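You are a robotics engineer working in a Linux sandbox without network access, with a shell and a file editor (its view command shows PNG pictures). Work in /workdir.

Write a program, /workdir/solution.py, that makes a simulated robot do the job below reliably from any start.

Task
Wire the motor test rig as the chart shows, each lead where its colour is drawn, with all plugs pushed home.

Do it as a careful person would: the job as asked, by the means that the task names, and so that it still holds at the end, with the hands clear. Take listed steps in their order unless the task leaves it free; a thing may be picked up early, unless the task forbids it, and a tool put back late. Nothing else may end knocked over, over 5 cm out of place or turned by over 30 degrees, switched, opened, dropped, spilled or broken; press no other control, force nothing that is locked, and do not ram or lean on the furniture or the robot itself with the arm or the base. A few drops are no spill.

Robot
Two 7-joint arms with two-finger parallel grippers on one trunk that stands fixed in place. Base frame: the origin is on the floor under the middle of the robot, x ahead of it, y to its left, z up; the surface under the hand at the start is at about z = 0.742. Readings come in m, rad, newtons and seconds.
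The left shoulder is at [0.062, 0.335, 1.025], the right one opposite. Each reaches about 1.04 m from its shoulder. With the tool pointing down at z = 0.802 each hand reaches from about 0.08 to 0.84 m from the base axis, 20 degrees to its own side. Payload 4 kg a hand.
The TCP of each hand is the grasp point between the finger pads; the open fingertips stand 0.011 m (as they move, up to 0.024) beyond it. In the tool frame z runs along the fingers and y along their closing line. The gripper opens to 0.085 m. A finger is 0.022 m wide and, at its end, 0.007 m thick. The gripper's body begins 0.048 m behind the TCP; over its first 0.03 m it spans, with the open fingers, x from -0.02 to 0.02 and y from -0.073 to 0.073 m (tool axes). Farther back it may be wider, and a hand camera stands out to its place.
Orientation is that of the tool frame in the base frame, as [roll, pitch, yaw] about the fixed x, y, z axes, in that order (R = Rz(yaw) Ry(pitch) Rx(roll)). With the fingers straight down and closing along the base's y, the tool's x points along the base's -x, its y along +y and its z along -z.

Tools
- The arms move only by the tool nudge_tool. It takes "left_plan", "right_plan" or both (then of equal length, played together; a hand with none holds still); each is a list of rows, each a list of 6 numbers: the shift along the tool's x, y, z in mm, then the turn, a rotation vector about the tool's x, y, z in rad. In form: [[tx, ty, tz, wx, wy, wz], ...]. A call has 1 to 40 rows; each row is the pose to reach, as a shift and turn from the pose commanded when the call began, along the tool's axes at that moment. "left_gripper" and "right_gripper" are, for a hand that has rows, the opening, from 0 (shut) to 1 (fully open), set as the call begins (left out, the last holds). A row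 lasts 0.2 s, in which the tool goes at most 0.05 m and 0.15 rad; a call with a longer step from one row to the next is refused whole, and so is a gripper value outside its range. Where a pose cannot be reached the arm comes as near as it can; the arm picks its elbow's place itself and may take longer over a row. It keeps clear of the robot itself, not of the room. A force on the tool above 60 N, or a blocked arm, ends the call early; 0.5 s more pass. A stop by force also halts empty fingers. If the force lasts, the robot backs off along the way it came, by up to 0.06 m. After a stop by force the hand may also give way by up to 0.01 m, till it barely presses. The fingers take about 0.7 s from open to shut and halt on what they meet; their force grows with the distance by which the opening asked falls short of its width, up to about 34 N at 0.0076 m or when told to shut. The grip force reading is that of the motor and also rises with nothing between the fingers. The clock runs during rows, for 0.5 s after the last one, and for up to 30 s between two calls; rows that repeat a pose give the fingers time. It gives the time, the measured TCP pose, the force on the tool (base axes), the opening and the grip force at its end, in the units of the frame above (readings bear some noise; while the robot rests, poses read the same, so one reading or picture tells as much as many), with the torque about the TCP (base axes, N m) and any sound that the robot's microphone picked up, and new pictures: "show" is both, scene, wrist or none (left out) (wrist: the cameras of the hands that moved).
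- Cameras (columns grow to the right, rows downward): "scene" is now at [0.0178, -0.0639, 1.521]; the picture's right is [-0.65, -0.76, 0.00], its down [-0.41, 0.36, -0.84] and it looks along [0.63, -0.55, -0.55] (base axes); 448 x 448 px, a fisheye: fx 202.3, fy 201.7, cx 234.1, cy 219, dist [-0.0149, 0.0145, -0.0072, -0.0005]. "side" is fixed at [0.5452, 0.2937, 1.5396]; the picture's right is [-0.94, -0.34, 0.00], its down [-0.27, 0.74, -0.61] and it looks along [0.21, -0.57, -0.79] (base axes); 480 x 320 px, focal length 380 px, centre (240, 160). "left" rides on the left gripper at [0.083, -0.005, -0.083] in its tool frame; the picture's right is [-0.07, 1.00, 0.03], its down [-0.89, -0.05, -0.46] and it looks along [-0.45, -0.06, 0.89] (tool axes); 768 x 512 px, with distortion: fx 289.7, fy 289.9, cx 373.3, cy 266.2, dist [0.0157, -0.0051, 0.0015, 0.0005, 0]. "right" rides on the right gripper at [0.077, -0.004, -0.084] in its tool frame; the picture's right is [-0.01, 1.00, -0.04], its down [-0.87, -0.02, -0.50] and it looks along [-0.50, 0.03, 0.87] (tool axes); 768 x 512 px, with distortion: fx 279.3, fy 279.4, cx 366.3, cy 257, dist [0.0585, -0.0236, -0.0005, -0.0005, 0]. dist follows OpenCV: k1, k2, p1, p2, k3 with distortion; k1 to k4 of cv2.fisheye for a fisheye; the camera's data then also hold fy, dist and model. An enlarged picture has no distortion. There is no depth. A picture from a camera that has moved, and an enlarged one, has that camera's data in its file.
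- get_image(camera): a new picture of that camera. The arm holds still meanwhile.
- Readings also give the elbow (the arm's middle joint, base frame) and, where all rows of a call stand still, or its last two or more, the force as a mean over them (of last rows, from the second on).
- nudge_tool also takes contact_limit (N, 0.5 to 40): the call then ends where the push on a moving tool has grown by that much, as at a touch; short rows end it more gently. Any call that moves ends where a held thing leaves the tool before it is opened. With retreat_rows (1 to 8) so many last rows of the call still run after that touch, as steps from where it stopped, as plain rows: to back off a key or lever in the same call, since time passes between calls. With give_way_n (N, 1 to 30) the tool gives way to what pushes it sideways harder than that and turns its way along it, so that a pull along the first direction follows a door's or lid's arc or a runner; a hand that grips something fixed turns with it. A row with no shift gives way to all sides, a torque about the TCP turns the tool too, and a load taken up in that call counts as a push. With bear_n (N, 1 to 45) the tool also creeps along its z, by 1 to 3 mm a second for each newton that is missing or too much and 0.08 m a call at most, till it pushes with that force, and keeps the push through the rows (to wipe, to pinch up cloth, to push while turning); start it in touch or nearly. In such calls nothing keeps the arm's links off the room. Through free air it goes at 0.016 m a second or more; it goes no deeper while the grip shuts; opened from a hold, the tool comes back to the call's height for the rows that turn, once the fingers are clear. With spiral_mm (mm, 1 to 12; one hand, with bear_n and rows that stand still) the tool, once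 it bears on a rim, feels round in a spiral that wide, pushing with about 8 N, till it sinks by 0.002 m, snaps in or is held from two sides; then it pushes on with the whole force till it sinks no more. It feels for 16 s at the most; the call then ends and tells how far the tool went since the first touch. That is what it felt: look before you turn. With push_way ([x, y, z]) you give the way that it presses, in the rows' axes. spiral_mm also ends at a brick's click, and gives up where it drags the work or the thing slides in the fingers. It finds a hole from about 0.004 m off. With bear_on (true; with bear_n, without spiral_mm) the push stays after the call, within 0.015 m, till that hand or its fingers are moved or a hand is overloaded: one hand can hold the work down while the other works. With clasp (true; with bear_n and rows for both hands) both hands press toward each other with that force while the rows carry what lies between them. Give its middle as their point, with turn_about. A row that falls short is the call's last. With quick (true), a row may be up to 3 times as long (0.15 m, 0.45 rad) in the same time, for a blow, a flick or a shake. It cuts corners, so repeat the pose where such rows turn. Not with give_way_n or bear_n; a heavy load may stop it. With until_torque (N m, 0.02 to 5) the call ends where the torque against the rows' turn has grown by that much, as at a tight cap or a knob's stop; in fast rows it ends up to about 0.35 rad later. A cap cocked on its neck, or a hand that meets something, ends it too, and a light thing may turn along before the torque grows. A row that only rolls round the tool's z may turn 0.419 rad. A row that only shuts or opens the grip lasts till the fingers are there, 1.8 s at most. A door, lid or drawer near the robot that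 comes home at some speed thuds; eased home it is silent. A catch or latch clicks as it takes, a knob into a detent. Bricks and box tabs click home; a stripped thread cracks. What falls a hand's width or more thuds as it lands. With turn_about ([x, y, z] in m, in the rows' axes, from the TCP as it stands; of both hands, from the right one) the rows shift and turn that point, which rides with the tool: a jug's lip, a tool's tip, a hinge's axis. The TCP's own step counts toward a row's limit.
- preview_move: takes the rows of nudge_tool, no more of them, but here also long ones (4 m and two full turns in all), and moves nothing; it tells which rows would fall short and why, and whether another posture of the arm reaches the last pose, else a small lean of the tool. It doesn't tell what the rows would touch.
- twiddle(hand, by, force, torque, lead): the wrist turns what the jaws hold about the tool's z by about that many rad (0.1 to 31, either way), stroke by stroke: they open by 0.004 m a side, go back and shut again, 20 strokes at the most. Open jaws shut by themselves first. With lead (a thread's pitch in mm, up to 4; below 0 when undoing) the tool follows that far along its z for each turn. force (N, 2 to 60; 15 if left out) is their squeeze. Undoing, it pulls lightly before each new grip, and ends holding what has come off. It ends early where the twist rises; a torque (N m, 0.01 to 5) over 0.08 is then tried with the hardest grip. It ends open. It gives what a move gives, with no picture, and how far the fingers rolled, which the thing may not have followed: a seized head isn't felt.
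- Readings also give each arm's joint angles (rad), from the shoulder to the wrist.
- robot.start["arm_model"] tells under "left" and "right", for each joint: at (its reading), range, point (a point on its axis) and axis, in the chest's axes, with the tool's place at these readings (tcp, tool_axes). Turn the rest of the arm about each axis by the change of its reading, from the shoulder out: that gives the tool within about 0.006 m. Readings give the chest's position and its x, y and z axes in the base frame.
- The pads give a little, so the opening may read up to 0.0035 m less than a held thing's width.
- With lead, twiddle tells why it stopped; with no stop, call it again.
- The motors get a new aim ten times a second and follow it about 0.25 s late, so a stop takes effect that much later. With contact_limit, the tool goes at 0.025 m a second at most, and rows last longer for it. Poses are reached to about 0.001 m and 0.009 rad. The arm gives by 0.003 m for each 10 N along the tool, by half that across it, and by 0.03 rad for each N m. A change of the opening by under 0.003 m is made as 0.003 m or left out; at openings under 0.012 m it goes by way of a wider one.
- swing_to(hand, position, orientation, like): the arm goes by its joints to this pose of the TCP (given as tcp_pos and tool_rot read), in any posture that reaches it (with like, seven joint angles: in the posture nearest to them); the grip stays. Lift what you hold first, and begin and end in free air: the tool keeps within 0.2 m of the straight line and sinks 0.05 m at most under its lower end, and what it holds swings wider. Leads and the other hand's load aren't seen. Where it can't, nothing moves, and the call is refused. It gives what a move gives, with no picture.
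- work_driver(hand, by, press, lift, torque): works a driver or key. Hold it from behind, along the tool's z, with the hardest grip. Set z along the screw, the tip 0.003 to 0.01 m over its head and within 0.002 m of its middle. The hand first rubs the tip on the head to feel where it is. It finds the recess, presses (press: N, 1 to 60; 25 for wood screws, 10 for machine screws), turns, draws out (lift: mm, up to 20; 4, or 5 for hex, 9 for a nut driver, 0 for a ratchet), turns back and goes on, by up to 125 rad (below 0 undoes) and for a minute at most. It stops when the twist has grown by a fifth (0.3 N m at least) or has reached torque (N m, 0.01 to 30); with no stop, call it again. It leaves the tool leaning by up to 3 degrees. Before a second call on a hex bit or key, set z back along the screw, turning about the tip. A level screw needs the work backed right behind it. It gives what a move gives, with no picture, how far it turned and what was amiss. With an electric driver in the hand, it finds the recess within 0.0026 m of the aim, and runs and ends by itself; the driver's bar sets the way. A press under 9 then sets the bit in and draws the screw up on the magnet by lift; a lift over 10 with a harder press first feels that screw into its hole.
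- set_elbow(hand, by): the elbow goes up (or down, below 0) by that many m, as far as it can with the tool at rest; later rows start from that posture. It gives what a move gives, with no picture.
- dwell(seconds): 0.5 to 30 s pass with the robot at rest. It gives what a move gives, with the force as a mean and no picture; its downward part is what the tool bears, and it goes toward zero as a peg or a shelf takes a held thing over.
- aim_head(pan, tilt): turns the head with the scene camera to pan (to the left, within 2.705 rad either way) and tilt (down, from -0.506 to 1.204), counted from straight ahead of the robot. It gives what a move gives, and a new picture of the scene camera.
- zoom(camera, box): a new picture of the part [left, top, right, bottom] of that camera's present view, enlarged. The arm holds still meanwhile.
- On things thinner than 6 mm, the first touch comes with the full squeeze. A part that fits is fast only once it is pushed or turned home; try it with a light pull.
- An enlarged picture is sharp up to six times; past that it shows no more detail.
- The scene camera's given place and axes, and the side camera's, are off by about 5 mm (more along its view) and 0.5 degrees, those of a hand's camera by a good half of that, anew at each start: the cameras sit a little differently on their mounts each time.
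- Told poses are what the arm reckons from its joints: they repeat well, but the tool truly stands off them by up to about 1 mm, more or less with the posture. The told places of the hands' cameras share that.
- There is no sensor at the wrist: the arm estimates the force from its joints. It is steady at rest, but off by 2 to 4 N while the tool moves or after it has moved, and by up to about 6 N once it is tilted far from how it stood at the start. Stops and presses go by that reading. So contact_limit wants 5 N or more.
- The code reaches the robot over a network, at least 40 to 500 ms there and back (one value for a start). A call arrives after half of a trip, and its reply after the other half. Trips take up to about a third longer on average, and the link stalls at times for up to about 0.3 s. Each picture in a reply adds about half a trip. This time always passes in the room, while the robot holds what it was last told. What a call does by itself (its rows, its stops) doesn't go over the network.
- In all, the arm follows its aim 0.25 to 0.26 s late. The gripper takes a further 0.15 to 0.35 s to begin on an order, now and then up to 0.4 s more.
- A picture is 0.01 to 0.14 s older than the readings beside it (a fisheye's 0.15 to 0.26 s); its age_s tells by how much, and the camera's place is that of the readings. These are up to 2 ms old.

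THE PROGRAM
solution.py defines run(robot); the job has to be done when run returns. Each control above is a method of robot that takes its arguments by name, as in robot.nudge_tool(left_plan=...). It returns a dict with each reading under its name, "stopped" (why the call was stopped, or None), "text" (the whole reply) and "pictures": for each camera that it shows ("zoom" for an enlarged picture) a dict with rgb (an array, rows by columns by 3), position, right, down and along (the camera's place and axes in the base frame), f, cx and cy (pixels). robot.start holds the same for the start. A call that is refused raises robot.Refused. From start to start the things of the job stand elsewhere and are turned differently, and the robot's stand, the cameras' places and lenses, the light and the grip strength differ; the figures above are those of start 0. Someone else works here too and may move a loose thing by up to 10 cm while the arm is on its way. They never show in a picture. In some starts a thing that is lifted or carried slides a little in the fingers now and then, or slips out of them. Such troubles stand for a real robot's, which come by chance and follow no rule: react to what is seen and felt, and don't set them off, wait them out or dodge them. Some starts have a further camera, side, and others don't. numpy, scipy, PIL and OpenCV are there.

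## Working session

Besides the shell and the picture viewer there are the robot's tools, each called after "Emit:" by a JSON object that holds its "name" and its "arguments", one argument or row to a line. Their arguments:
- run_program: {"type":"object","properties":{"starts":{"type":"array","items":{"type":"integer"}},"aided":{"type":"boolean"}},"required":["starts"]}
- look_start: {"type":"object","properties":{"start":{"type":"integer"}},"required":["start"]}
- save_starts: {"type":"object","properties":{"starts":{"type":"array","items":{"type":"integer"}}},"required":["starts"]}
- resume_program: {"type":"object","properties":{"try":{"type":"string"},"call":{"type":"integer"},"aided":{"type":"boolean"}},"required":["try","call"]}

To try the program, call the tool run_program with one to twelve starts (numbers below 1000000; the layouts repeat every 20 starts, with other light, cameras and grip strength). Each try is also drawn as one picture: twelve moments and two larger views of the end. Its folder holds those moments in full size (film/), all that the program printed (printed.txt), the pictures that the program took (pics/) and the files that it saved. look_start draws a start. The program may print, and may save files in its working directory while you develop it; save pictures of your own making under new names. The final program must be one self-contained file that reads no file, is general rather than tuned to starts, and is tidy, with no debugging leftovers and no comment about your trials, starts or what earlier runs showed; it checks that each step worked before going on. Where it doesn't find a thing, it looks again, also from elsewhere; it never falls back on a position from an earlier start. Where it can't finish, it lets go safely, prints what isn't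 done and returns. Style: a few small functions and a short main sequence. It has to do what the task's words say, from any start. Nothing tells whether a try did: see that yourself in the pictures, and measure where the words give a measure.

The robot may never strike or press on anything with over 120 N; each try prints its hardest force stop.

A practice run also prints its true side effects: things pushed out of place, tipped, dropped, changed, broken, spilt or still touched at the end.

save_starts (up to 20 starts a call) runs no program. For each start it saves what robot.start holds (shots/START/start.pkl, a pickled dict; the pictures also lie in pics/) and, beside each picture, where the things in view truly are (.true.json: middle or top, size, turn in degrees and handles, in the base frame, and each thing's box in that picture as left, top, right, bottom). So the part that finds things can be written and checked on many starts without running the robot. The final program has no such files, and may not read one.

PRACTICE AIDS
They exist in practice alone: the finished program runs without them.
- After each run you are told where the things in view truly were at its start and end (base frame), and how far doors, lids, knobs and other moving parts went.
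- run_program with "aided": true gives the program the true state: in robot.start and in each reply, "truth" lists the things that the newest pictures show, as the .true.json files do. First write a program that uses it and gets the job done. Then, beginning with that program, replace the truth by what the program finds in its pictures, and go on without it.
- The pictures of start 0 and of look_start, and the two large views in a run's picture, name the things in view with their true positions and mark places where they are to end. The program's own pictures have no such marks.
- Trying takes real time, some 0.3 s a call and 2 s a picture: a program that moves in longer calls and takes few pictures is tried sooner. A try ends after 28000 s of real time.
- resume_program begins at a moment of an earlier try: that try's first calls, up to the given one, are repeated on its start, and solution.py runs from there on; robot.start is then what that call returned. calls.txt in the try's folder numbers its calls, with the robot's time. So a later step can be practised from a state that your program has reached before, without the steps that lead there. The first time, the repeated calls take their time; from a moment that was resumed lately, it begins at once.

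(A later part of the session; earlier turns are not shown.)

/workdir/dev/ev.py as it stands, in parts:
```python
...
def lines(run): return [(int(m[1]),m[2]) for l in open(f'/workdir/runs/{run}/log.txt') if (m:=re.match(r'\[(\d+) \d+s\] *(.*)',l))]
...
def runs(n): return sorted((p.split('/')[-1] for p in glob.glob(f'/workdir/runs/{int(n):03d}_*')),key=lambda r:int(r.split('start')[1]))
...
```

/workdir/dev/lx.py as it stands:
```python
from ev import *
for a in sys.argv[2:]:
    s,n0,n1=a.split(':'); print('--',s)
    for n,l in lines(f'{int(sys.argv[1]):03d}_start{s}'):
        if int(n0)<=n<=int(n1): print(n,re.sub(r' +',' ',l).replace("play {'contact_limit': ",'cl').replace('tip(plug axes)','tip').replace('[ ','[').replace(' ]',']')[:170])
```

Emit:
{"name": "run_program", "arguments": {
  "starts": [402,407,427,414,405,400,406,416,417,411,408,415]
}}

```text
start 402: the program ran to its end; ended at 1609 s after 779 calls; force stops 0; side effects: none; picture: runs/036_start402/film.png
truly, at the start (base frame, m): black lead middle [0.866, -0.174, 0.737]; black plug middle [0.868, -0.232, 0.737], turned -105.0 degrees; black plug middle [0.828, -0.136, 0.737], turned 90.0 degrees; red lead middle [0.778, -0.262, 0.735]; red plug middle [0.76, -0.079, 0.737], turned -85.0 degrees; red plug middle [0.778, -0.431, 0.737], turned 19.0 degrees; orange lead middle [0.686, -0.439, 0.75]; orange plug middle [0.671, -0.355, 0.741], turned -115.0 degrees; yellow lead middle [0.747, -0.567, 0.75]; yellow plug middle [0.695, -0.513, 0.737], turned -116.0 degrees; yellow plug middle [0.696, -0.609, 0.737], turned 96.0 degrees; blue lead middle [0.692, -0.39, 0.741]; blue plug middle [0.752, -0.234, 0.737], turned 19.0 degrees; blue plug middle [0.624, -0.516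, 0.75], turned 146.0 degrees; knurled nut middle [0.586, 0.128, 0.738], turned -142.0 degrees; black detector middle [0.672, 0.069, 0.743], turned -46.0 degrees
truly, at the end (base frame, m): black lead middle [0.629, -0.231, 0.776]; black plug middle [0.576, -0.329, 0.777], turned -101.0 degrees; black plug middle [0.615, -0.126, 0.777], turned -106.0 degrees; red lead middle [0.66, -0.203, 0.773]; red plug middle [0.595, -0.228, 0.777], turned -81.0 degrees; red plug middle [0.607, -0.164, 0.777], turned -81.0 degrees; orange lead middle [0.601, -0.331, 0.782]; orange plug middle [0.564, -0.372, 0.777], turned 163.0 degrees; orange plug middle [0.587, -0.27, 0.777], turned -129.0 degrees; yellow lead middle [0.598, -0.483, 0.775]; yellow plug middle [0.539, -0.522, 0.777], turned -158.0 degrees; yellow plug middle [0.56, -0.416, 0.777], turned -130.0 degrees; blue lead middle [0.611, -0.501, 0.779]; blue plug middle [0.553, -0.454, 0.777], turned -107.0 degrees; blue plug middle [0.534, -0.557, 0.777], turned -80.0 degrees
All plugs are home.
sim 1609 real 2404 cpu 130

start 407: the program ran to its end; ended at 2758 s after 1286 calls; force stops 0; side effects: none; picture: runs/036_start407/film.png
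truly, at the start (base frame, m): black lead middle [0.69, -0.101, 0.745]; black plug middle [0.623, 0.018, 0.738], turned 171.0 degrees; black plug middle [0.686, -0.208, 0.741], turned -113.0 degrees; red lead middle [0.724, -0.036, 0.738]; red plug middle [0.702, 0.039, 0.738], turned 134.0 degrees; red plug middle [0.76, -0.152, 0.738], turned -137.0 degrees; orange lead middle [0.695, -0.432, 0.741]; orange plug middle [0.682, -0.533, 0.739], turned 175.0 degrees; orange plug middle [0.642, -0.442, 0.738], turned 118.0 degrees; yellow lead middle [0.7, -0.482, 0.741]; yellow plug middle [0.646, -0.513, 0.738], turned -66.0 degrees; yellow plug middle [0.669, -0.585, 0.738], turned -110.0 degrees; blue lead middle [0.715, -0.469, 0.745]; blue plug middle [0.743, -0.423, 0.738], turned 116.0 degrees; blue plug middle [0.652, -0.548, 0.738], turned -177.0 degrees; knurled nut middle [0.554, 0.181, 0.74], turned -44.0 degrees
truly, at the end (base frame, m): black lead middle [0.626, -0.151, 0.775]; black plug middle [0.59, -0.036, 0.778], turned -92.0 degrees; black plug middle [0.565, -0.245, 0.778], turned 134.0 degrees; red lead middle [0.653, -0.134, 0.791]; red plug middle [0.58, -0.143, 0.778], turned -116.0 degrees; red plug middle [0.585, -0.079, 0.778], turned -141.0 degrees; orange lead middle [0.62, -0.273, 0.779]; orange plug middle [0.577, -0.182, 0.778], turned -119.0 degrees; orange plug middle [0.567, -0.279, 0.778], turned -42.0 degrees; yellow lead middle [0.604, -0.357, 0.788]; yellow plug middle [0.555, -0.436, 0.778], turned -108.0 degrees; yellow plug middle [0.558, -0.331, 0.779], turned 143.0 degrees; blue lead middle [0.614, -0.396, 0.788]; blue plug middle [0.552, -0.476, 0.778], turned -106.0 degrees; blue plug middle [0.56, -0.365, 0.778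], turned -39.0 degrees
All plugs are home.
sim 2758 real 4272 cpu 223

start 427: the program ran to its end; ended at 2011 s after 1048 calls; force stops 0; side effects: none; picture: runs/036_start427/film.png
truly, at the start (base frame, m): black lead middle [0.69, -0.101, 0.745]; black plug middle [0.623, 0.018, 0.738], turned 170.0 degrees; black plug middle [0.687, -0.208, 0.741], turned -112.0 degrees; red lead middle [0.724, -0.035, 0.738]; red plug middle [0.701, 0.039, 0.738], turned 132.0 degrees; red plug middle [0.761, -0.152, 0.738], turned -147.0 degrees; orange lead middle [0.696, -0.431, 0.741]; orange plug middle [0.682, -0.532, 0.739], turned 175.0 degrees; orange plug middle [0.642, -0.442, 0.739], turned 58.0 degrees; yellow lead middle [0.7, -0.482, 0.741]; yellow plug middle [0.647, -0.514, 0.738], turned -68.0 degrees; yellow plug middle [0.669, -0.585, 0.738], turned -110.0 degrees; blue lead middle [0.715, -0.469, 0.745]; blue plug middle [0.744, -0.424, 0.738], turned 119.0 degrees; blue plug middle [0.652, -0.548, 0.738], turned -178.0 degrees; knurled nut middle [0.554, 0.181, 0.74], turned -44.0 degrees
truly, at the end (base frame, m): black lead middle [0.602, -0.127, 0.779]; black plug middle [0.588, -0.033, 0.778], turned -35.0 degrees; black plug middle [0.565, -0.245, 0.778], turned 125.0 degrees; red lead middle [0.661, -0.095, 0.787]; red plug middle [0.586, -0.077, 0.778], turned -111.0 degrees; red plug middle [0.581, -0.14, 0.778], turned -73.0 degrees; orange lead middle [0.61, -0.296, 0.782]; orange plug middle [0.567, -0.285, 0.778], turned -140.0 degrees; orange plug middle [0.577, -0.181, 0.778], turned -100.0 degrees; yellow lead middle [0.596, -0.388, 0.785]; yellow plug middle [0.564, -0.326, 0.778], turned -56.0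 degrees; yellow plug middle [0.554, -0.437, 0.778], turned -130.0 degrees; blue lead middle [0.588, -0.4, 0.781]; blue plug middle [0.552, -0.476, 0.778], turned -105.0 degrees; blue plug middle [0.556, -0.372, 0.778], turned 167.0 degrees
All plugs are home.
sim 2011 real 3473 cpu 182

start 414: the program ran to its end; ended at 1584 s after 822 calls; force stops 0; side effects: none; picture: runs/036_start414/film.png
truly, at the start (base frame, m): black lead middle [0.761, -0.23, 0.752]; black plug middle [0.77, -0.163, 0.753], turned 89.0 degrees; black plug middle [0.661, -0.305, 0.757], turned 85.0 degrees; red lead middle [0.824, -0.234, 0.752]; red plug middle [0.8, -0.083, 0.753], turned 164.0 degrees; red plug middle [0.795, -0.326, 0.754], turned 98.0 degrees; orange lead middle [0.678, -0.368, 0.759]; orange plug middle [0.659, -0.246, 0.759], turned -102.0 degrees; orange plug middle [0.632, -0.485, 0.757], turned 88.0 degrees; yellow lead middle [0.648, -0.592, 0.76]; yellow plug middle [0.619, -0.576, 0.753], turned 19.0 degrees; yellow plug middle [0.641, -0.662, 0.753], turned -136.0 degrees; blue lead middle [0.742, -0.571, 0.754]; blue plug middle [0.674, -0.565, 0.755], turned -35.0 degrees; blue plug middle [0.79, -0.58, 0.756], turned 151.0 degrees; knurled nut middle [0.594, 0.018, 0.754], turned -119.0 degrees
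truly, at the end (base frame, m): black lead middle [0.64, -0.26, 0.795]; black plug middle [0.601, -0.153, 0.793], turned -99.0 degrees; black plug middle [0.57, -0.358, 0.793], turned -95.0 degrees; red lead middle [0.61, -0.256, 0.801]; red plug middle [0.583, -0.26, 0.793], turned -150.0 degrees; red plug middle [0.595, -0.194, 0.793], turned -120.0 degrees; orange lead middle [0.614, -0.315, 0.802]; orange plug middle [0.579, -0.297, 0.793], turned -100.0 degrees; orange plug middle [0.564, -0.396, 0.793], turned -68.0 degrees; yellow lead middle [0.589, -0.516, 0.805]; yellow plug middle [0.555, -0.446, 0.793], turned -154.0 degrees; yellow plug middle [0.541, -0.55, 0.793], turned -118.0 degrees; blue lead middle [0.583, -0.507, 0.825]; blue plug middle [0.535, -0.59, 0.793], turned -117.0 degrees; blue plug middle [0.55, -0.479, 0.793], turned -46.0 degrees
All plugs are home.
sim 1584 real 2688 cpu 132

start 405: the program ran to its end; ended at 3235 s after 1473 calls; force stops 1, the hardest at 60 N; side effects: none; picture: runs/036_start405/film.png
truly, at the start (base frame, m): black lead middle [0.726, -0.104, 0.751]; black plug middle [0.679, -0.17, 0.748], turned 179.0 degrees; black plug middle [0.68, -0.095, 0.744], turned -26.0 degrees; red lead middle [0.774, -0.138, 0.753]; red plug middle [0.752, -0.201, 0.744], turned -168.0 degrees; red plug middle [0.812, -0.185, 0.744], turned -156.0 degrees; orange lead middle [0.753, -0.136, 0.75]; orange plug middle [0.768, 0.014, 0.744], turned 2.0 degrees; orange plug middle [0.695, -0.235, 0.747], turned -25.0 degrees; yellow lead middle [0.761, -0.295, 0.75]; yellow plug middle [0.694, -0.295, 0.746], turned 3.0 degrees; yellow plug middle [0.725, -0.253, 0.746], turned 178.0 degrees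; blue lead middle [0.805, -0.505, 0.746]; blue plug middle [0.789, -0.542, 0.748], turned 84.0 degrees; blue plug middle [0.795, -0.409, 0.745], turned -16.0 degrees; knurled nut middle [0.584, 0.133, 0.745], turned -54.0 degrees
truly, at the end (base frame, m): black lead middle [0.644, -0.179, 0.792]; black plug middle [0.596, -0.042, 0.784], turned -146.0 degrees; black plug middle [0.609, -0.244, 0.784], turned -76.0 degrees; red lead middle [0.607, -0.107, 0.791]; red plug middle [0.601, -0.147, 0.784], turned -157.0 degrees; red plug middle [0.599, -0.077, 0.784], turned -65.0 degrees; orange lead middle [0.653, -0.226, 0.793]; orange plug middle [0.604, -0.18, 0.784], turned -31.0 degrees; orange plug middle [0.61, -0.288, 0.784], turned -138.0 degrees; yellow lead middle [0.634, -0.42, 0.788]; yellow plug middle [0.614, -0.33, 0.784], turned -70.0 degrees; yellow plug middle [0.62, -0.439, 0.784], turned -103.0 degrees; blue lead middle [0.68, -0.46, 0.778]; blue plug middle [0.623, -0.479, 0.784], turned -107.0 degrees; blue plug middle [0.616, -0.373, 0.784], turned -121.0 degrees; crossbar middle [0.533, 0.385, 0.748], turned -73.0 degrees
All plugs are home.
sim 3235 real 4503 cpu 275

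start 400: the program ran to its end; ended at 1932 s after 877 calls; force stops 0; side effects: none; picture: runs/036_start400/film.png
truly, at the start (base frame, m): black lead middle [0.737, -0.055, 0.758]; black plug middle [0.74, -0.014, 0.748], turned -1.0 degrees; black plug middle [0.659, 0.023, 0.748], turned -80.0 degrees; red lead middle [0.717, -0.145, 0.751]; red plug middle [0.656, -0.129, 0.751], turned -4.0 degrees; red plug middle [0.655, -0.201, 0.751], turned 74.0 degrees; orange lead middle [0.697, -0.454, 0.749]; orange plug middle [0.705, -0.57, 0.748], turned -69.0 degrees; orange plug middle [0.645, -0.48, 0.748], turned 151.0 degrees; yellow lead middle [0.734, -0.383, 0.75]; yellow plug middle [0.642, -0.285, 0.751], turned 153.0 degrees; yellow plug middle [0.706, -0.521, 0.748], turned -93.0 degrees; blue lead middle [0.676, -0.525, 0.759]; blue plug middle [0.599, -0.539, 0.749], turned 104.0 degrees; blue plug middle [0.637, -0.536, 0.748], turned 159.0 degrees; knurled nut middle [0.561, 0.194, 0.749], turned -110.0 degrees
truly, at the end (base frame, m): black lead middle [0.619, -0.158, 0.788]; black plug middle [0.566, -0.247, 0.788], turned -150.0 degrees; black plug middle [0.582, -0.041, 0.788], turned -154.0 degrees; red lead middle [0.64, -0.149, 0.777]; red plug middle [0.577, -0.081, 0.788], turned 177.0 degrees; red plug middle [0.575, -0.144, 0.788], turned -130.0 degrees; orange lead middle [0.589, -0.22, 0.799]; orange plug middle [0.571, -0.178, 0.788], turned -31.0 degrees; orange plug middle [0.564, -0.28, 0.788], turned -40.0 degrees; yellow lead middle [0.592, -0.333, 0.796]; yellow plug middle [0.553, -0.437, 0.788], turned -101.0 degrees; yellow plug middle [0.562, -0.33, 0.788], turned -110.0 degrees; blue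 lead middle [0.605, -0.413, 0.785]; blue plug middle [0.55, -0.477, 0.788], turned -108.0 degrees; blue plug middle [0.559, -0.369, 0.788], turned -90.0 degrees
All plugs are home.
sim 1932 real 2922 cpu 180

start 406: the program ran to its end; ended at 1931 s after 869 calls; force stops 0; side effects: none; picture: runs/036_start406/film.png
truly, at the start (base frame, m): black lead middle [0.706, -0.109, 0.75]; black plug middle [0.702, -0.181, 0.741], turned -3.0 degrees; black plug middle [0.697, -0.138, 0.741], turned 33.0 degrees; red lead middle [0.859, -0.007, 0.739]; red plug middle [0.824, 0.086, 0.741], turned 35.0 degrees; red plug middle [0.816, -0.042, 0.741], turned 25.0 degrees; orange lead middle [0.792, -0.217, 0.76]; orange plug middle [0.756, -0.218, 0.741], turned -157.0 degrees; orange plug middle [0.761, -0.279, 0.741], turned 165.0 degrees; yellow lead middle [0.816, -0.327, 0.746]; yellow plug middle [0.757, -0.323, 0.741], turned 2.0 degrees; yellow plug middle [0.755, -0.377, 0.741], turned 146.0 degrees; blue lead middle [0.809, -0.431, 0.751]; blue plug middle [0.787, -0.43, 0.744], turned 75.0 degrees; blue plug middle [0.711, -0.441, 0.741], turned 124.0 degrees; knurled nut middle [0.531, 0.255, 0.742], turned -138.0 degrees
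truly, at the end (base frame, m): black lead middle [0.636, -0.107, 0.785]; black plug middle [0.597, 0.031, 0.781], turned -167.0 degrees; black plug middle [0.606, -0.175, 0.781], turned -135.0 degrees; red lead middle [0.639, 0.001, 0.784]; red plug middle [0.604, -0.07, 0.781], turned -88.0 degrees; red plug middle [0.601, -0.007, 0.781], turned -112.0 degrees; orange lead middle [0.666, -0.124, 0.774]; orange plug middle [0.605, -0.11, 0.781], turned -84.0 degrees; orange plug middle [0.607, -0.209, 0.781], turned -41.0 degrees; yellow lead middle [0.668, -0.305, 0.77]; yellow plug middle [0.609, -0.261, 0.781], turned -134.0 degrees; yellow plug middle [0.612, -0.368, 0.781], turned -145.0 degrees; blue lead middle [0.666, -0.344, 0.774]; blue plug middle [0.611, -0.3, 0.781], turned -115.0 degrees; blue plug middle [0.615, -0.406, 0.781], turned -106.0 degrees; crossbar middle [0.566, 0.475, 0.745], turned -75.0 degrees
All plugs are home.
sim 1930 real 2897 cpu 154

start 416: the program ran to its end; ended at 2823 s after 1386 calls; force stops 0; side effects: none; picture: runs/036_start416/film.png
truly, at the start (base frame, m): black lead middle [0.737, -0.249, 0.765]; black plug middle [0.707, -0.251, 0.753], turned -169.0 degrees; black plug middle [0.723, -0.29, 0.751], turned 161.0 degrees; red lead middle [0.737, -0.262, 0.754]; red plug middle [0.711, -0.348, 0.751], turned 160.0 degrees; red plug middle [0.729, -0.192, 0.754], turned 16.0 degrees; orange lead middle [0.803, -0.168, 0.756]; orange plug middle [0.824, -0.268, 0.751], turned 142.0 degrees; orange plug middle [0.87, -0.047, 0.751], turned -9.0 degrees; yellow lead middle [0.792, -0.512, 0.748]; yellow plug middle [0.692, -0.48, 0.754], turned 176.0 degrees; yellow plug middle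 [0.757, -0.615, 0.752], turned 156.0 degrees; blue lead middle [0.736, -0.576, 0.751]; blue plug middle [0.739, -0.477, 0.773], turned -93.0 degrees; blue plug middle [0.642, -0.559, 0.751], turned 82.0 degrees; knurled nut middle [0.618, 0.156, 0.752], turned -62.0 degrees
truly, at the end (base frame, m): black lead middle [0.645, -0.171, 0.801]; black plug middle [0.634, -0.071, 0.791], turned -4.0 degrees; black plug middle [0.627, -0.282, 0.791], turned -96.0 degrees; red lead middle [0.711, -0.156, 0.775]; red plug middle [0.632, -0.178, 0.791], turned -69.0 degrees; red plug middle [0.635, -0.117, 0.791], turned -120.0 degrees; orange lead middle [0.656, -0.219, 0.799]; orange plug middle [0.626, -0.224, 0.791], turned -178.0 degrees; orange plug middle [0.625, -0.32, 0.791], turned -67.0 degrees; yellow lead middle [0.62, -0.427, 0.798]; yellow plug middle [0.621, -0.371, 0.791], turned -150.0 degrees; yellow plug middle [0.61, -0.476, 0.791], turned 109.0 degrees; blue lead middle [0.648, -0.47, 0.81]; blue plug middle [0.614, -0.511, 0.791], turned -36.0 degrees; blue plug middle [0.621, -0.409, 0.791], turned -109.0 degrees
All plugs are home.
sim 2823 real 4510 cpu 304

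start 417: the program ran to its end; ended at 2080 s after 1091 calls; force stops 0; side effects: none; picture: runs/036_start417/film.png
truly, at the start (base frame, m): black lead middle [0.771, -0.096, 0.767]; black plug middle [0.732, -0.162, 0.755], turned -9.0 degrees; black plug middle [0.714, -0.071, 0.756], turned 108.0 degrees; red lead middle [0.721, -0.28, 0.754]; red plug middle [0.635, -0.366, 0.758], turned -4.0 degrees; red plug middle [0.722, -0.282, 0.755], turned -119.0 degrees; orange lead middle [0.705, -0.241, 0.764]; orange plug middle [0.664, -0.168, 0.756], turned -59.0 degrees; orange plug middle [0.663, -0.246, 0.756], turned 170.0 degrees; yellow lead middle [0.785, -0.509, 0.763]; yellow plug middle [0.705, -0.47, 0.755], turned -45.0 degrees; yellow plug middle [0.699, -0.513, 0.755], turned -17.0 degrees; blue lead middle [0.712, -0.552, 0.756]; blue plug middle [0.642, -0.543, 0.755], turned 154.0 degrees; blue plug middle [0.668, -0.62, 0.755], turned -144.0 degrees; crossbar middle [0.597, 0.276, 0.759], turned -89.0 degrees
truly, at the end (base frame, m): black lead middle [0.599, -0.196, 0.798]; black plug middle [0.563, -0.305, 0.795], turned -126.0 degrees; black plug middle [0.579, -0.097, 0.795], turned -96.0 degrees; red lead middle [0.58, -0.184, 0.808]; red plug middle [0.575, -0.14, 0.795], turned -146.0 degrees; red plug middle [0.571, -0.204, 0.795], turned -132.0 degrees; orange lead middle [0.581, -0.239, 0.806]; orange plug middle [0.564, -0.245, 0.795], turned 170.0 degrees; orange plug middle [0.561, -0.342, 0.795], turned -74.0 degrees; yellow lead middle [0.572, -0.414, 0.816]; yellow plug middle [0.551, -0.387, 0.795], turned 60.0 degrees; yellow plug middle [0.55, -0.495, 0.795], turned -86.0 degrees; blue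 lead middle [0.616, -0.51, 0.785]; blue plug middle [0.554, -0.431, 0.795], turned -125.0 degrees; blue plug middle [0.547, -0.537, 0.795], turned -118.0 degrees
All plugs are home.
sim 2080 real 3567 cpu 163

start 411: the program ran to its end; ended at 2041 s after 861 calls; force stops 0; side effects: none; picture: runs/036_start411/film.png
truly, at the start (base frame, m): black lead middle [0.855, 0.054, 0.757]; black plug middle [0.762, 0.029, 0.752], turned 55.0 degrees; black plug middle [0.813, 0.001, 0.754], turned -89.0 degrees; red lead middle [0.736, -0.132, 0.755]; red plug middle [0.699, -0.189, 0.756], turned 148.0 degrees; red plug middle [0.704, -0.049, 0.754], turned -2.0 degrees; orange lead middle [0.737, -0.369, 0.751]; orange plug middle [0.711, -0.346, 0.752], turned -156.0 degrees; orange plug middle [0.692, -0.478, 0.756], turned 153.0 degrees; yellow lead middle [0.77, -0.409, 0.758]; yellow plug middle [0.78, -0.558, 0.752], turned 130.0 degrees; yellow plug middle [0.708, -0.295, 0.754], turned -82.0 degrees; blue lead middle [0.806, -0.544, 0.753]; blue plug middle [0.709, -0.535, 0.752], turned 36.0 degrees; blue plug middle [0.747, -0.576, 0.752], turned 142.0 degrees; crossbar middle [0.609, 0.341, 0.756], turned -79.0 degrees
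truly, at the end (base frame, m): black lead middle [0.659, -0.147, 0.795]; black plug middle [0.626, -0.052, 0.792], turned -110.0 degrees; black plug middle [0.619, -0.26, 0.792], turned -135.0 degrees; red lead middle [0.676, -0.133, 0.792]; red plug middle [0.622, -0.158, 0.792], turned -133.0 degrees; red plug middle [0.625, -0.091, 0.792], turned -109.0 degrees; orange lead middle [0.674, -0.244, 0.787]; orange plug middle [0.617, -0.3, 0.792], turned -135.0 degrees; orange plug middle [0.621, -0.198, 0.792], turned -131.0 degrees; yellow lead middle [0.684, -0.436, 0.797]; yellow plug middle [0.614, -0.451, 0.792], turned -102.0 degrees; yellow plug middle [0.616, -0.345, 0.792], turned -126.0 degrees; blue lead middle [0.663, -0.435, 0.798]; blue plug middle [0.612, -0.491, 0.792], turned -109.0 degrees; blue plug middle [0.613, -0.387, 0.792], turned -163.0 degrees
All plugs are home.
sim 2041 real 2838 cpu 177

start 408: the program ran to its end; ended at 1893 s after 811 calls; force stops 0; side effects: none; picture: runs/036_start408/film.png
truly, at the start (base frame, m): black lead middle [0.867, -0.224, 0.751]; black plug middle [0.812, -0.263, 0.753], turned -129.0 degrees; black plug middle [0.887, -0.16, 0.752], turned 40.0 degrees; red lead middle [0.612, -0.478, 0.782]; red plug middle [0.734, -0.466, 0.753], turned -50.0 degrees; red plug middle [0.63, -0.546, 0.752], turned -12.0 degrees; orange lead middle [0.771, -0.303, 0.755]; orange plug middle [0.732, -0.369, 0.755], turned -18.0 degrees; orange plug middle [0.683, -0.32, 0.755], turned -12.0 degrees; yellow lead middle [0.676, -0.559, 0.752]; yellow plug middle [0.647, -0.438, 0.755], turned -27.0 degrees; yellow plug middle [0.616, -0.637, 0.752], turned -149.0 degrees; blue lead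 middle [0.667, -0.606, 0.754]; blue plug middle [0.649, -0.5, 0.753], turned 25.0 degrees; blue plug middle [0.597, -0.734, 0.752], turned 67.0 degrees; knurled nut middle [0.615, 0.023, 0.754], turned -108.0 degrees
truly, at the end (base frame, m): black lead middle [0.61, -0.297, 0.805]; black plug middle [0.627, -0.177, 0.792], turned -135.0 degrees; black plug middle [0.581, -0.381, 0.793], turned 166.0 degrees; red lead middle [0.659, -0.315, 0.781]; red plug middle [0.618, -0.217, 0.792], turned -148.0 degrees; red plug middle [0.606, -0.279, 0.792], turned -107.0 degrees; orange lead middle [0.656, -0.354, 0.787]; orange plug middle [0.597, -0.319, 0.792], turned -134.0 degrees; orange plug middle [0.577, -0.417, 0.792], turned -102.0 degrees; yellow lead middle [0.557, -0.507, 0.801]; yellow plug middle [0.545, -0.569, 0.792], turned -131.0 degrees; yellow plug middle [0.567, -0.46, 0.792], turned -67.0 degrees; blue lead middle [0.595, -0.554, 0.8]; blue plug middle [0.558, -0.497, 0.793], turned -35.0 degrees; blue plug middle [0.536, -0.607, 0.793], turned -124.0 degrees
All plugs are home.
sim 1893 real 2806 cpu 165

start 415: the program ran to its end; ended at 2034 s after 950 calls; force stops 0; side effects: none; picture: runs/036_start415/film.png
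truly, at the start (base frame, m): black lead middle [0.761, -0.214, 0.745]; black plug middle [0.751, -0.119, 0.742], turned 72.0 degrees; black plug middle [0.652, -0.228, 0.743], turned 50.0 degrees; red lead middle [0.673, -0.316, 0.749]; red plug middle [0.628, -0.375, 0.744], turned 36.0 degrees; red plug middle [0.755, -0.343, 0.741], turned 170.0 degrees; orange lead middle [0.681, -0.467, 0.741]; orange plug middle [0.742, -0.426, 0.741], turned -22.0 degrees; orange plug middle [0.667, -0.628, 0.741], turned -98.0 degrees; yellow lead middle [0.646, -0.535, 0.742]; yellow plug middle [0.619, -0.419, 0.743], turned -13.0 degrees; yellow plug middle [0.58, -0.647, 0.742], turned 172.0 degrees; blue lead middle [0.639, -0.435, 0.747]; blue plug middle [0.577, -0.566, 0.744], turned -12.0 degrees; blue plug middle [0.634, -0.283, 0.744], turned -12.0 degrees; black detector middle [0.659, 0.032, 0.747], turned -160.0 degrees
truly, at the end (base frame, m): black lead middle [0.555, -0.237, 0.78]; black plug middle [0.547, -0.333, 0.781], turned -120.0 degrees; black plug middle [0.59, -0.129, 0.781], turned -112.0 degrees; red lead middle [0.631, -0.211, 0.771]; red plug middle [0.582, -0.168, 0.781], turned -102.0 degrees; red plug middle [0.569, -0.231, 0.781], turned -100.0 degrees; orange lead middle [0.603, -0.339, 0.768]; orange plug middle [0.553, -0.271, 0.781], turned 114.0 degrees; orange plug middle [0.539, -0.37, 0.781], turned -93.0 degrees; yellow lead middle [0.573, -0.442, 0.79]; yellow plug middle [0.53, -0.415, 0.781], turned -98.0 degrees; yellow plug middle [0.507, -0.521, 0.781], turned -115.0 degrees; blue lead middle [0.539, -0.506, 0.798]; blue plug middle [0.521, -0.452, 0.781], turned -64.0 degrees; blue plug middle [0.499, -0.561, 0.781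], turned -121.0 degrees
All plugs are home.
sim 2033 real 3451 cpu 232
```

```bash
cd /workdir/dev; cp -r src old/src036; grep "passed its limit\|STOPPED\|blocked\|REFUSED\|thud" ../runs/036_*/log.txt | cut -c1-190; cat > t51.py <<'E'
from ev import *
for r in runs(sys.argv[1]):
    o=[]
    for n,l in lines(r):
        if l.startswith('INSPECT'): o.append(f"{l.split()[2][:3]}"+(l.split()[3] if float(l.split()[3])<0.3 else ''))
        if l.startswith('SURVEY'): o.append('s')
        if l.startswith('SETBACK'): o.append('!'+l.split('<')[0].split()[-1])
        if l.startswith('laid'): o.append('L' if float(l.split('[')[1].split()[1])>100 else 'LEDGE')
        if l.startswith('PRESS'): o.append('P'+':'.join(l.split()[1:3]))
        if l.startswith('TWIST'): o.append('T')
        if l.startswith('HOIST'): o.append(f'HOIST@{n}')
        if 'passed its' in l: o.append(f'FORCE@{n}')
        if 'pop' in l: o.append('pop')
    print(r[-3:],re.sub(r'(s )+',lambda m:f's{len(m[0])//2} ',' '.join(o[3:-11]).replace('fingers','fing')))
E
python3 t51.py 36
```

```text
../runs/036_start402/log.txt:[131 307s]   REFUSED swing_to it found no way there; nothing moved
../runs/036_start405/log.txt:[49 105s]   play {'contact_limit': 8} the force on the tool passed its limit at 60 N (the readings are from after the   at [-180.   -23.6   63.9] d [-0.   0.4 10
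../runs/036_start405/log.txt:[190 449s]   REFUSED swing_to it found no way there; nothing moved
../runs/036_start405/log.txt:[760 1721s]   REFUSED swing_to it found no way there; nothing moved
../runs/036_start405/log.txt:[843 1904s]   REFUSED swing_to it found no way there; nothing moved
../runs/036_start406/log.txt:[495 1142s]   REFUSED swing_to it found no way there; nothing moved
../runs/036_start415/log.txt:[148 349s]    heard: thud
../runs/036_start415/log.txt:[686 1547s]   REFUSED swing_to it found no way there; nothing moved
../runs/036_start416/log.txt:[232 507s]   REFUSED swing_to it found no way there; nothing moved
../runs/036_start416/log.txt:[910 1895s]   REFUSED swing_to it found no way there; nothing moved
../runs/036_start416/log.txt:[1288 2614s]   STOPPED twiddle the grip shut on nothing [[0.0025578523900567857, 0.9999902751383696, 0.0035926341086484595, 179.58242189215775], [0.9999967286902
../runs/036_start417/log.txt:[193 399s]   REFUSED swing_to it found no way there; nothing moved
../runs/036_start417/log.txt:[195 400s]   REFUSED swing_to it found no way there; nothing moved
../runs/036_start417/log.txt:[197 401s]   REFUSED swing_to it found no way there; nothing moved
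../runs/036_start417/log.txt:[199 402s]   REFUSED swing_to it found no way there; nothing moved
../runs/036_start417/log.txt:[201 402s]   REFUSED swing_to it found no way there; nothing moved
../runs/036_start417/log.txt:[203 403s]   REFUSED swing_to it found no way there; nothing moved
../runs/036_start417/log.txt:[205 404s]   REFUSED swing_to it found no way there; nothing moved
../runs/036_start427/log.txt:[861 1683s]   REFUSED swing_to it found no way there; nothing moved
../runs/036_start427/log.txt:[1039 1987s]   REFUSED swing_to it found no way there; nothing moved
400 red L red L red P2:0 red P1:0 bla L bla L bla P4:0 bla L bla P0:0 yel L yel P8:0 yel !slipped L P6:None yel !fing yel L yel P6:0 ora L ora P5:0 ora L ora P3:0 blu P9:0 blu P7:0
402 bla P0:0 s1 bla L bla P4:0 ora L ora L ora P5:4.0 T P5:0 s4 ora P3:0 blu P7:0 blu P9:0 red P1:0 red L red P2:0 yel P8:0 yel L yel P6:0
405 s1 yel L yel !way P6:None yel P6:0 yel !plug yel L yel P8:None yel P8:0 bla L bla L bla P4:0 bla P0:0 ora L ora L ora P5:3.0 T P5:3.3 T P5:2.6 T P5:3.3 T P5:0 s9 !found s9 !found s9 !found ora pop HOIST@963 L P5:None ora P3:0 s1 ora0.29 L ora P5:0 red L red P1:0 red P2:0 blu blu P9:0 blu P7:0 P0:0 P1:0 P2:0 P3:None P4:0 P5:0 P6:0 P7:0 P8:0 P9:0 ora L ora P3:0
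406 blu P9:0 blu L blu P7:0 red L red !plug red P2:0 red L red P1:0 ora L ora P3:0 ora P5:None ora P5:0 bla L bla P0:3.3 T P0:0 bla P4:0 yel P8:0 yel L yel P6:0
407 bla P4:3.0 T P4:0 s4 bla L bla P0:0 ora P5:0 ora !fing ora !plug ora !plug ora !way !way LEDGE ora !plug ora !plug ora !plug ora L ora pop HOIST@566 L P5:None ora P3:0 ora !fing L P5:None ora P5:0 blu P7:0 s3 blu !plug blu L blu P9:0 yel !socket L P8:None yel P8:0 s3 yel P6:3.5 T P6:3.3 T P6:0 red P1:0 s1 red P2:0
408 red L red P2:0 red P1:0 ora L ora !plug ora P5:0 ora P3:0 yel L yel L yel P8:0 yel P6:0 blu P9:0 blu P7:2.8 T P7:2.9 T P7:0 s1 bla P0:0 s1 bla P4:2.9 T P4:0
411 red L red P2:0 red !fing red !plug red P1:None red L P1:None red L red P1:0 bla L bla P4:0 bla P0:0 ora P5:0 ora L ora P3:0 yel L yel P8:0 yel P6:0 blu P9:0 blu !socket L P7:None blu P7:0
414 bla P0:0 s1 bla L bla P4:0 ora L ora L ora P3:0 ora P5:0 yel P8:0 yel P6:0 red P1:0 s1 red P2:0 blu L blu P9:0 s1 blu !fing L P7:None blu P7:0
415 blu L blu blu !fing blu !fing blu !fing blu !fing blu !fing blu !fing !way blu !fing L P9:None blu P9:0 blu !plug blu P7:0 bla L bla P0:0 bla !socket L P4:None bla P4:0 red L red P2:0 red P1:0 ora P5:0 ora ora P3:0 yel P8:0 yel !way !way LEDGE yel P6:0
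416 blu P9:0 blu L blu P7:0 ora L ora P5:0 ora P3:0 red L red P1:0 red L red P2:0 bla P4:0 bla !rose !way !way !way bla !way !way LEDGE s1 bla bla s6 bla !plug s8 bla !way !way LEDGE bla pop HOIST@804 L P4:None bla P4:0 s11 bla L bla bla P0:3.2 T P0:0 yel L yel P6:0 yel P8:3.2 T P8:3.1 T P8:3.3 T P8:3.3 T P8:0
417 blu P9:0 blu L blu !pose blu P7:0 bla !plug bla P0:0 bla P4:0 yel P8:0 yel L yel P6:0 red L red L red P1:1.6 T P1:0 s2 red L red L red L red P2:0 ora !way L ora P3:2.8 pop T P3:0 s6 ora P5:0
427 bla P4:2.6 T P4:0 s3 bla L bla P0:0 ora P5:0 ora !plug ora !way !way LEDGE ora P3:0 red P1:0 red P2:0 s3 blu L blu P9:0 blu L blu L blu !fing blu !fing blu P7:3.5 T P7:0 yel L yel P6:0 yel !rose !way !way yel L yel P8:0
```

```bash
cd /workdir/dev; python3 lx.py 36 405:44:52 415:128:200 | grep -v scan | cut -c1-150; awk 'length>120 {print FILENAME":"FNR":"length}' src/*.py | tr '\n' ' '; python3 -m pyflakes ../solution.py 2>&1 | head -5; which black ruff pycodestyle flake8
```

```text
-- 405
45 cl8} TOUCH at [-219.3 -24.5 63.8] d [0.7 -0.5 10.] F [-2.6 2.1 3.4] w 0.0
49 cl8} the force on the tool passed its limit at 60 N (the readings are from after the at [-180. -23.6 63.9] d [-0. 0.4 10.1] F [-3.2 -1.2 2.4] w 0.0
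50 felt 738.0223603960056
-- 415
132 laid [112.1 220.3 9.4] pin [0.7 0.7 0.]
132 left [112.1 220.3 9.4]
138 INSPECT right blue 0.82 at [217.1 92.7 5.1] pin [-0.9 0.4 0.] sl [0. -0. 1.] moved 14
138 plan 9.1 grasp 2.0 o14 sq0 slant -98.2 z [0.1 -0.1 -1.] socket None None
147 picked w 6.8 miss [-0.5 0. -0.5] F [-0.9 -0.1 -0.3]
148 heard: thud
149 left [216.8 92. 6.1]
156 INSPECT right blue 1.14 at [108.9 213. 6.1] pin [0.6 0.8 0.] sl [-0.8 0.6 -0.1] moved 9
156 plan 2.2 grasp 1.0 o21 sq1 slant -79.1 z [0.1 0.1 -1.] socket 9 [0.2 1.]
163 cl8} TOUCH at [98.9 198.7 37.8] d [1.7 0.5 10.6] F [1.6 -0.2 2.6] w 20.8
163 SETBACK something is in the way of the fingers < wire_all wire try_plug attempt advance pick
183 INSPECT right blue 0.94 at [79.1 170.7 5.3] pin [0.9 -0.4 -0.] sl [0.4 0.9 -0.1] moved 8
183 plan 2.2 grasp 0.9 o21 sq1 slant -81.0 z [0.1 -0.1 -1.] socket 9 [0.2 1.]
189 cl8} TOUCH at [62.8 178.4 48.3] d [-1.1 0.1 21.5] F [1.4 0.9 2.9] w 20.8
189 SETBACK something is in the way of the fingers < wire_all wire try_plug attempt advance pick
196 INSPECT right blue 1.22 at [72. 167.7 6.9] pin [0.8 -0.6 0.] sl [0.6 0.8 -0.1] moved 8
196 plan 3.6 grasp 1.9 o21 sq1 slant -83.9 z [0.1 -0.1 -1.] socket 9 [0.3 0.9]
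src/25_terrain.py:49:135 src/25_terrain.py:60:125 src/30_arm.py:12:122 src/30_arm.py:177:128 src/30_arm.py:180:122 src/40_rig.py:66:130 src/50_plugs.py:17:121 src/50_plugs.py:44:122 src/50_plugs.py:159:124 src/50_plugs.py:169:128 src/50_plugs.py:173:123 src/55_looking.py:14:123 src/55_looking.py:39:121 src/60_plan.py:3:122 src/60_plan.py:23:134 src/60_plan.py:60:127 src/60_plan.py:67:124 src/60_plan.py:69:122 src/70_hands.py:36:125 src/70_hands.py:47:123 src/70_hands.py:52:126 src/70_hands.py:77:136 src/70_hands.py:79:128 src/70_hands.py:83:133 src/70_hands.py:185:121 src/80_job.py:55:128 src/80_job.py:58:122 src/80_job.py:66:122 src/80_job.py:68:139 src/80_job.py:73:132 src/80_job.py:75:135 src/80_job.py:89:123 src/80_job.py:96:121 src/80_job.py:104:121 src/80_job.py:137:123 src/80_job.py:154:123 src/80_job.py:206:136 src/80_job.py:211:125 src/80_job.py:227:128 
python3.13: No module named pyflakeswhich: no black in (/usr/local/sbin:/usr/local/bin:/usr/sbin:/usr/bin:/sbin:/bin)
which: no ruff in (/usr/local/sbin:/usr/local/bin:/usr/sbin:/usr/bin:/sbin:/bin)
which: no pycodestyle in (/usr/local/sbin:/usr/local/bin:/usr/sbin:/usr/bin:/sbin:/bin)
which: no flake8 in (/usr/local/sbin:/usr/local/bin:/usr/sbin:/usr/bin:/sbin:/bin)
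```

```bash
cd /workdir; ls; ls dev dev/src; wc -l dev/src/*.py; cat dev/build.sh
```

```text
dev
ev.pkl
log.txt
pics
runs
shots
solution.py
start0
view
dev:
b1.py
b2.py
b3.py
b3_.py
b4.py
b5.py
b6.py
b7.py
b8.py
base0.py
build.sh
c1.pkl
data.py
dbg.py
e1.py
e2.py
e3.py
e4.py
ev.py
exp1.py
exp2.py
exp3.py
exp4.py
exp5.py
exp6.py
force.py
g2.py
geo.py
gt.pkl
gt2.pkl
h.py
hb.py
ins.py
k.py
lg.sh
lib.py
lx.py
m.py
miss.py
mk7.sh
mkb3.py
mkres.py
mont.py
off.py
old
pc.py
rl.py
s.py
sock.pkl
sq.sh
src
st.py
sub.py
t1.py
t10.py
t11.py
t12.py
t13.py
t14.py
t15.py
t16.py
t17.py
t18.py
t19.py
t2.py
t20.py
t21.pkl
t21.py
t22.py
t23.py
t24.py
t25.py
t26.py
t27.py
t28.py
t29.py
t3.py
t30.py
t31.py
t32.py
t33.py
t34.py
t35.pkl
t35.py
t36.py
t37.py
t38.py
t39.py
t4.py
t40.py
t41.py
t42.py
t43.py
t44.py
t45.py
t46.py
t47.py
t48.py
t49.py
t5.py
t50.py
t51.py
t6.py
t7.py
t8.py
t9.py
v1.py
v2.py
vw.py
x1.py
x2.py

dev/src:
10_head.py
20_view.py
25_terrain.py
30_arm.py
40_rig.py
50_plugs.py
55_looking.py
60_plan.py
70_hands.py
80_job.py
   91 dev/src/10_head.py
   52 dev/src/20_view.py
   73 dev/src/25_terrain.py
  194 dev/src/30_arm.py
  116 dev/src/40_rig.py
  192 dev/src/50_plugs.py
   55 dev/src/55_looking.py
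  109 dev/src/60_plan.py
  246 dev/src/70_hands.py
  227 dev/src/80_job.py
 1355 total
cd /workdir; cat dev/src/*.py $@ > solution.py; python3 -c "import solution"
```

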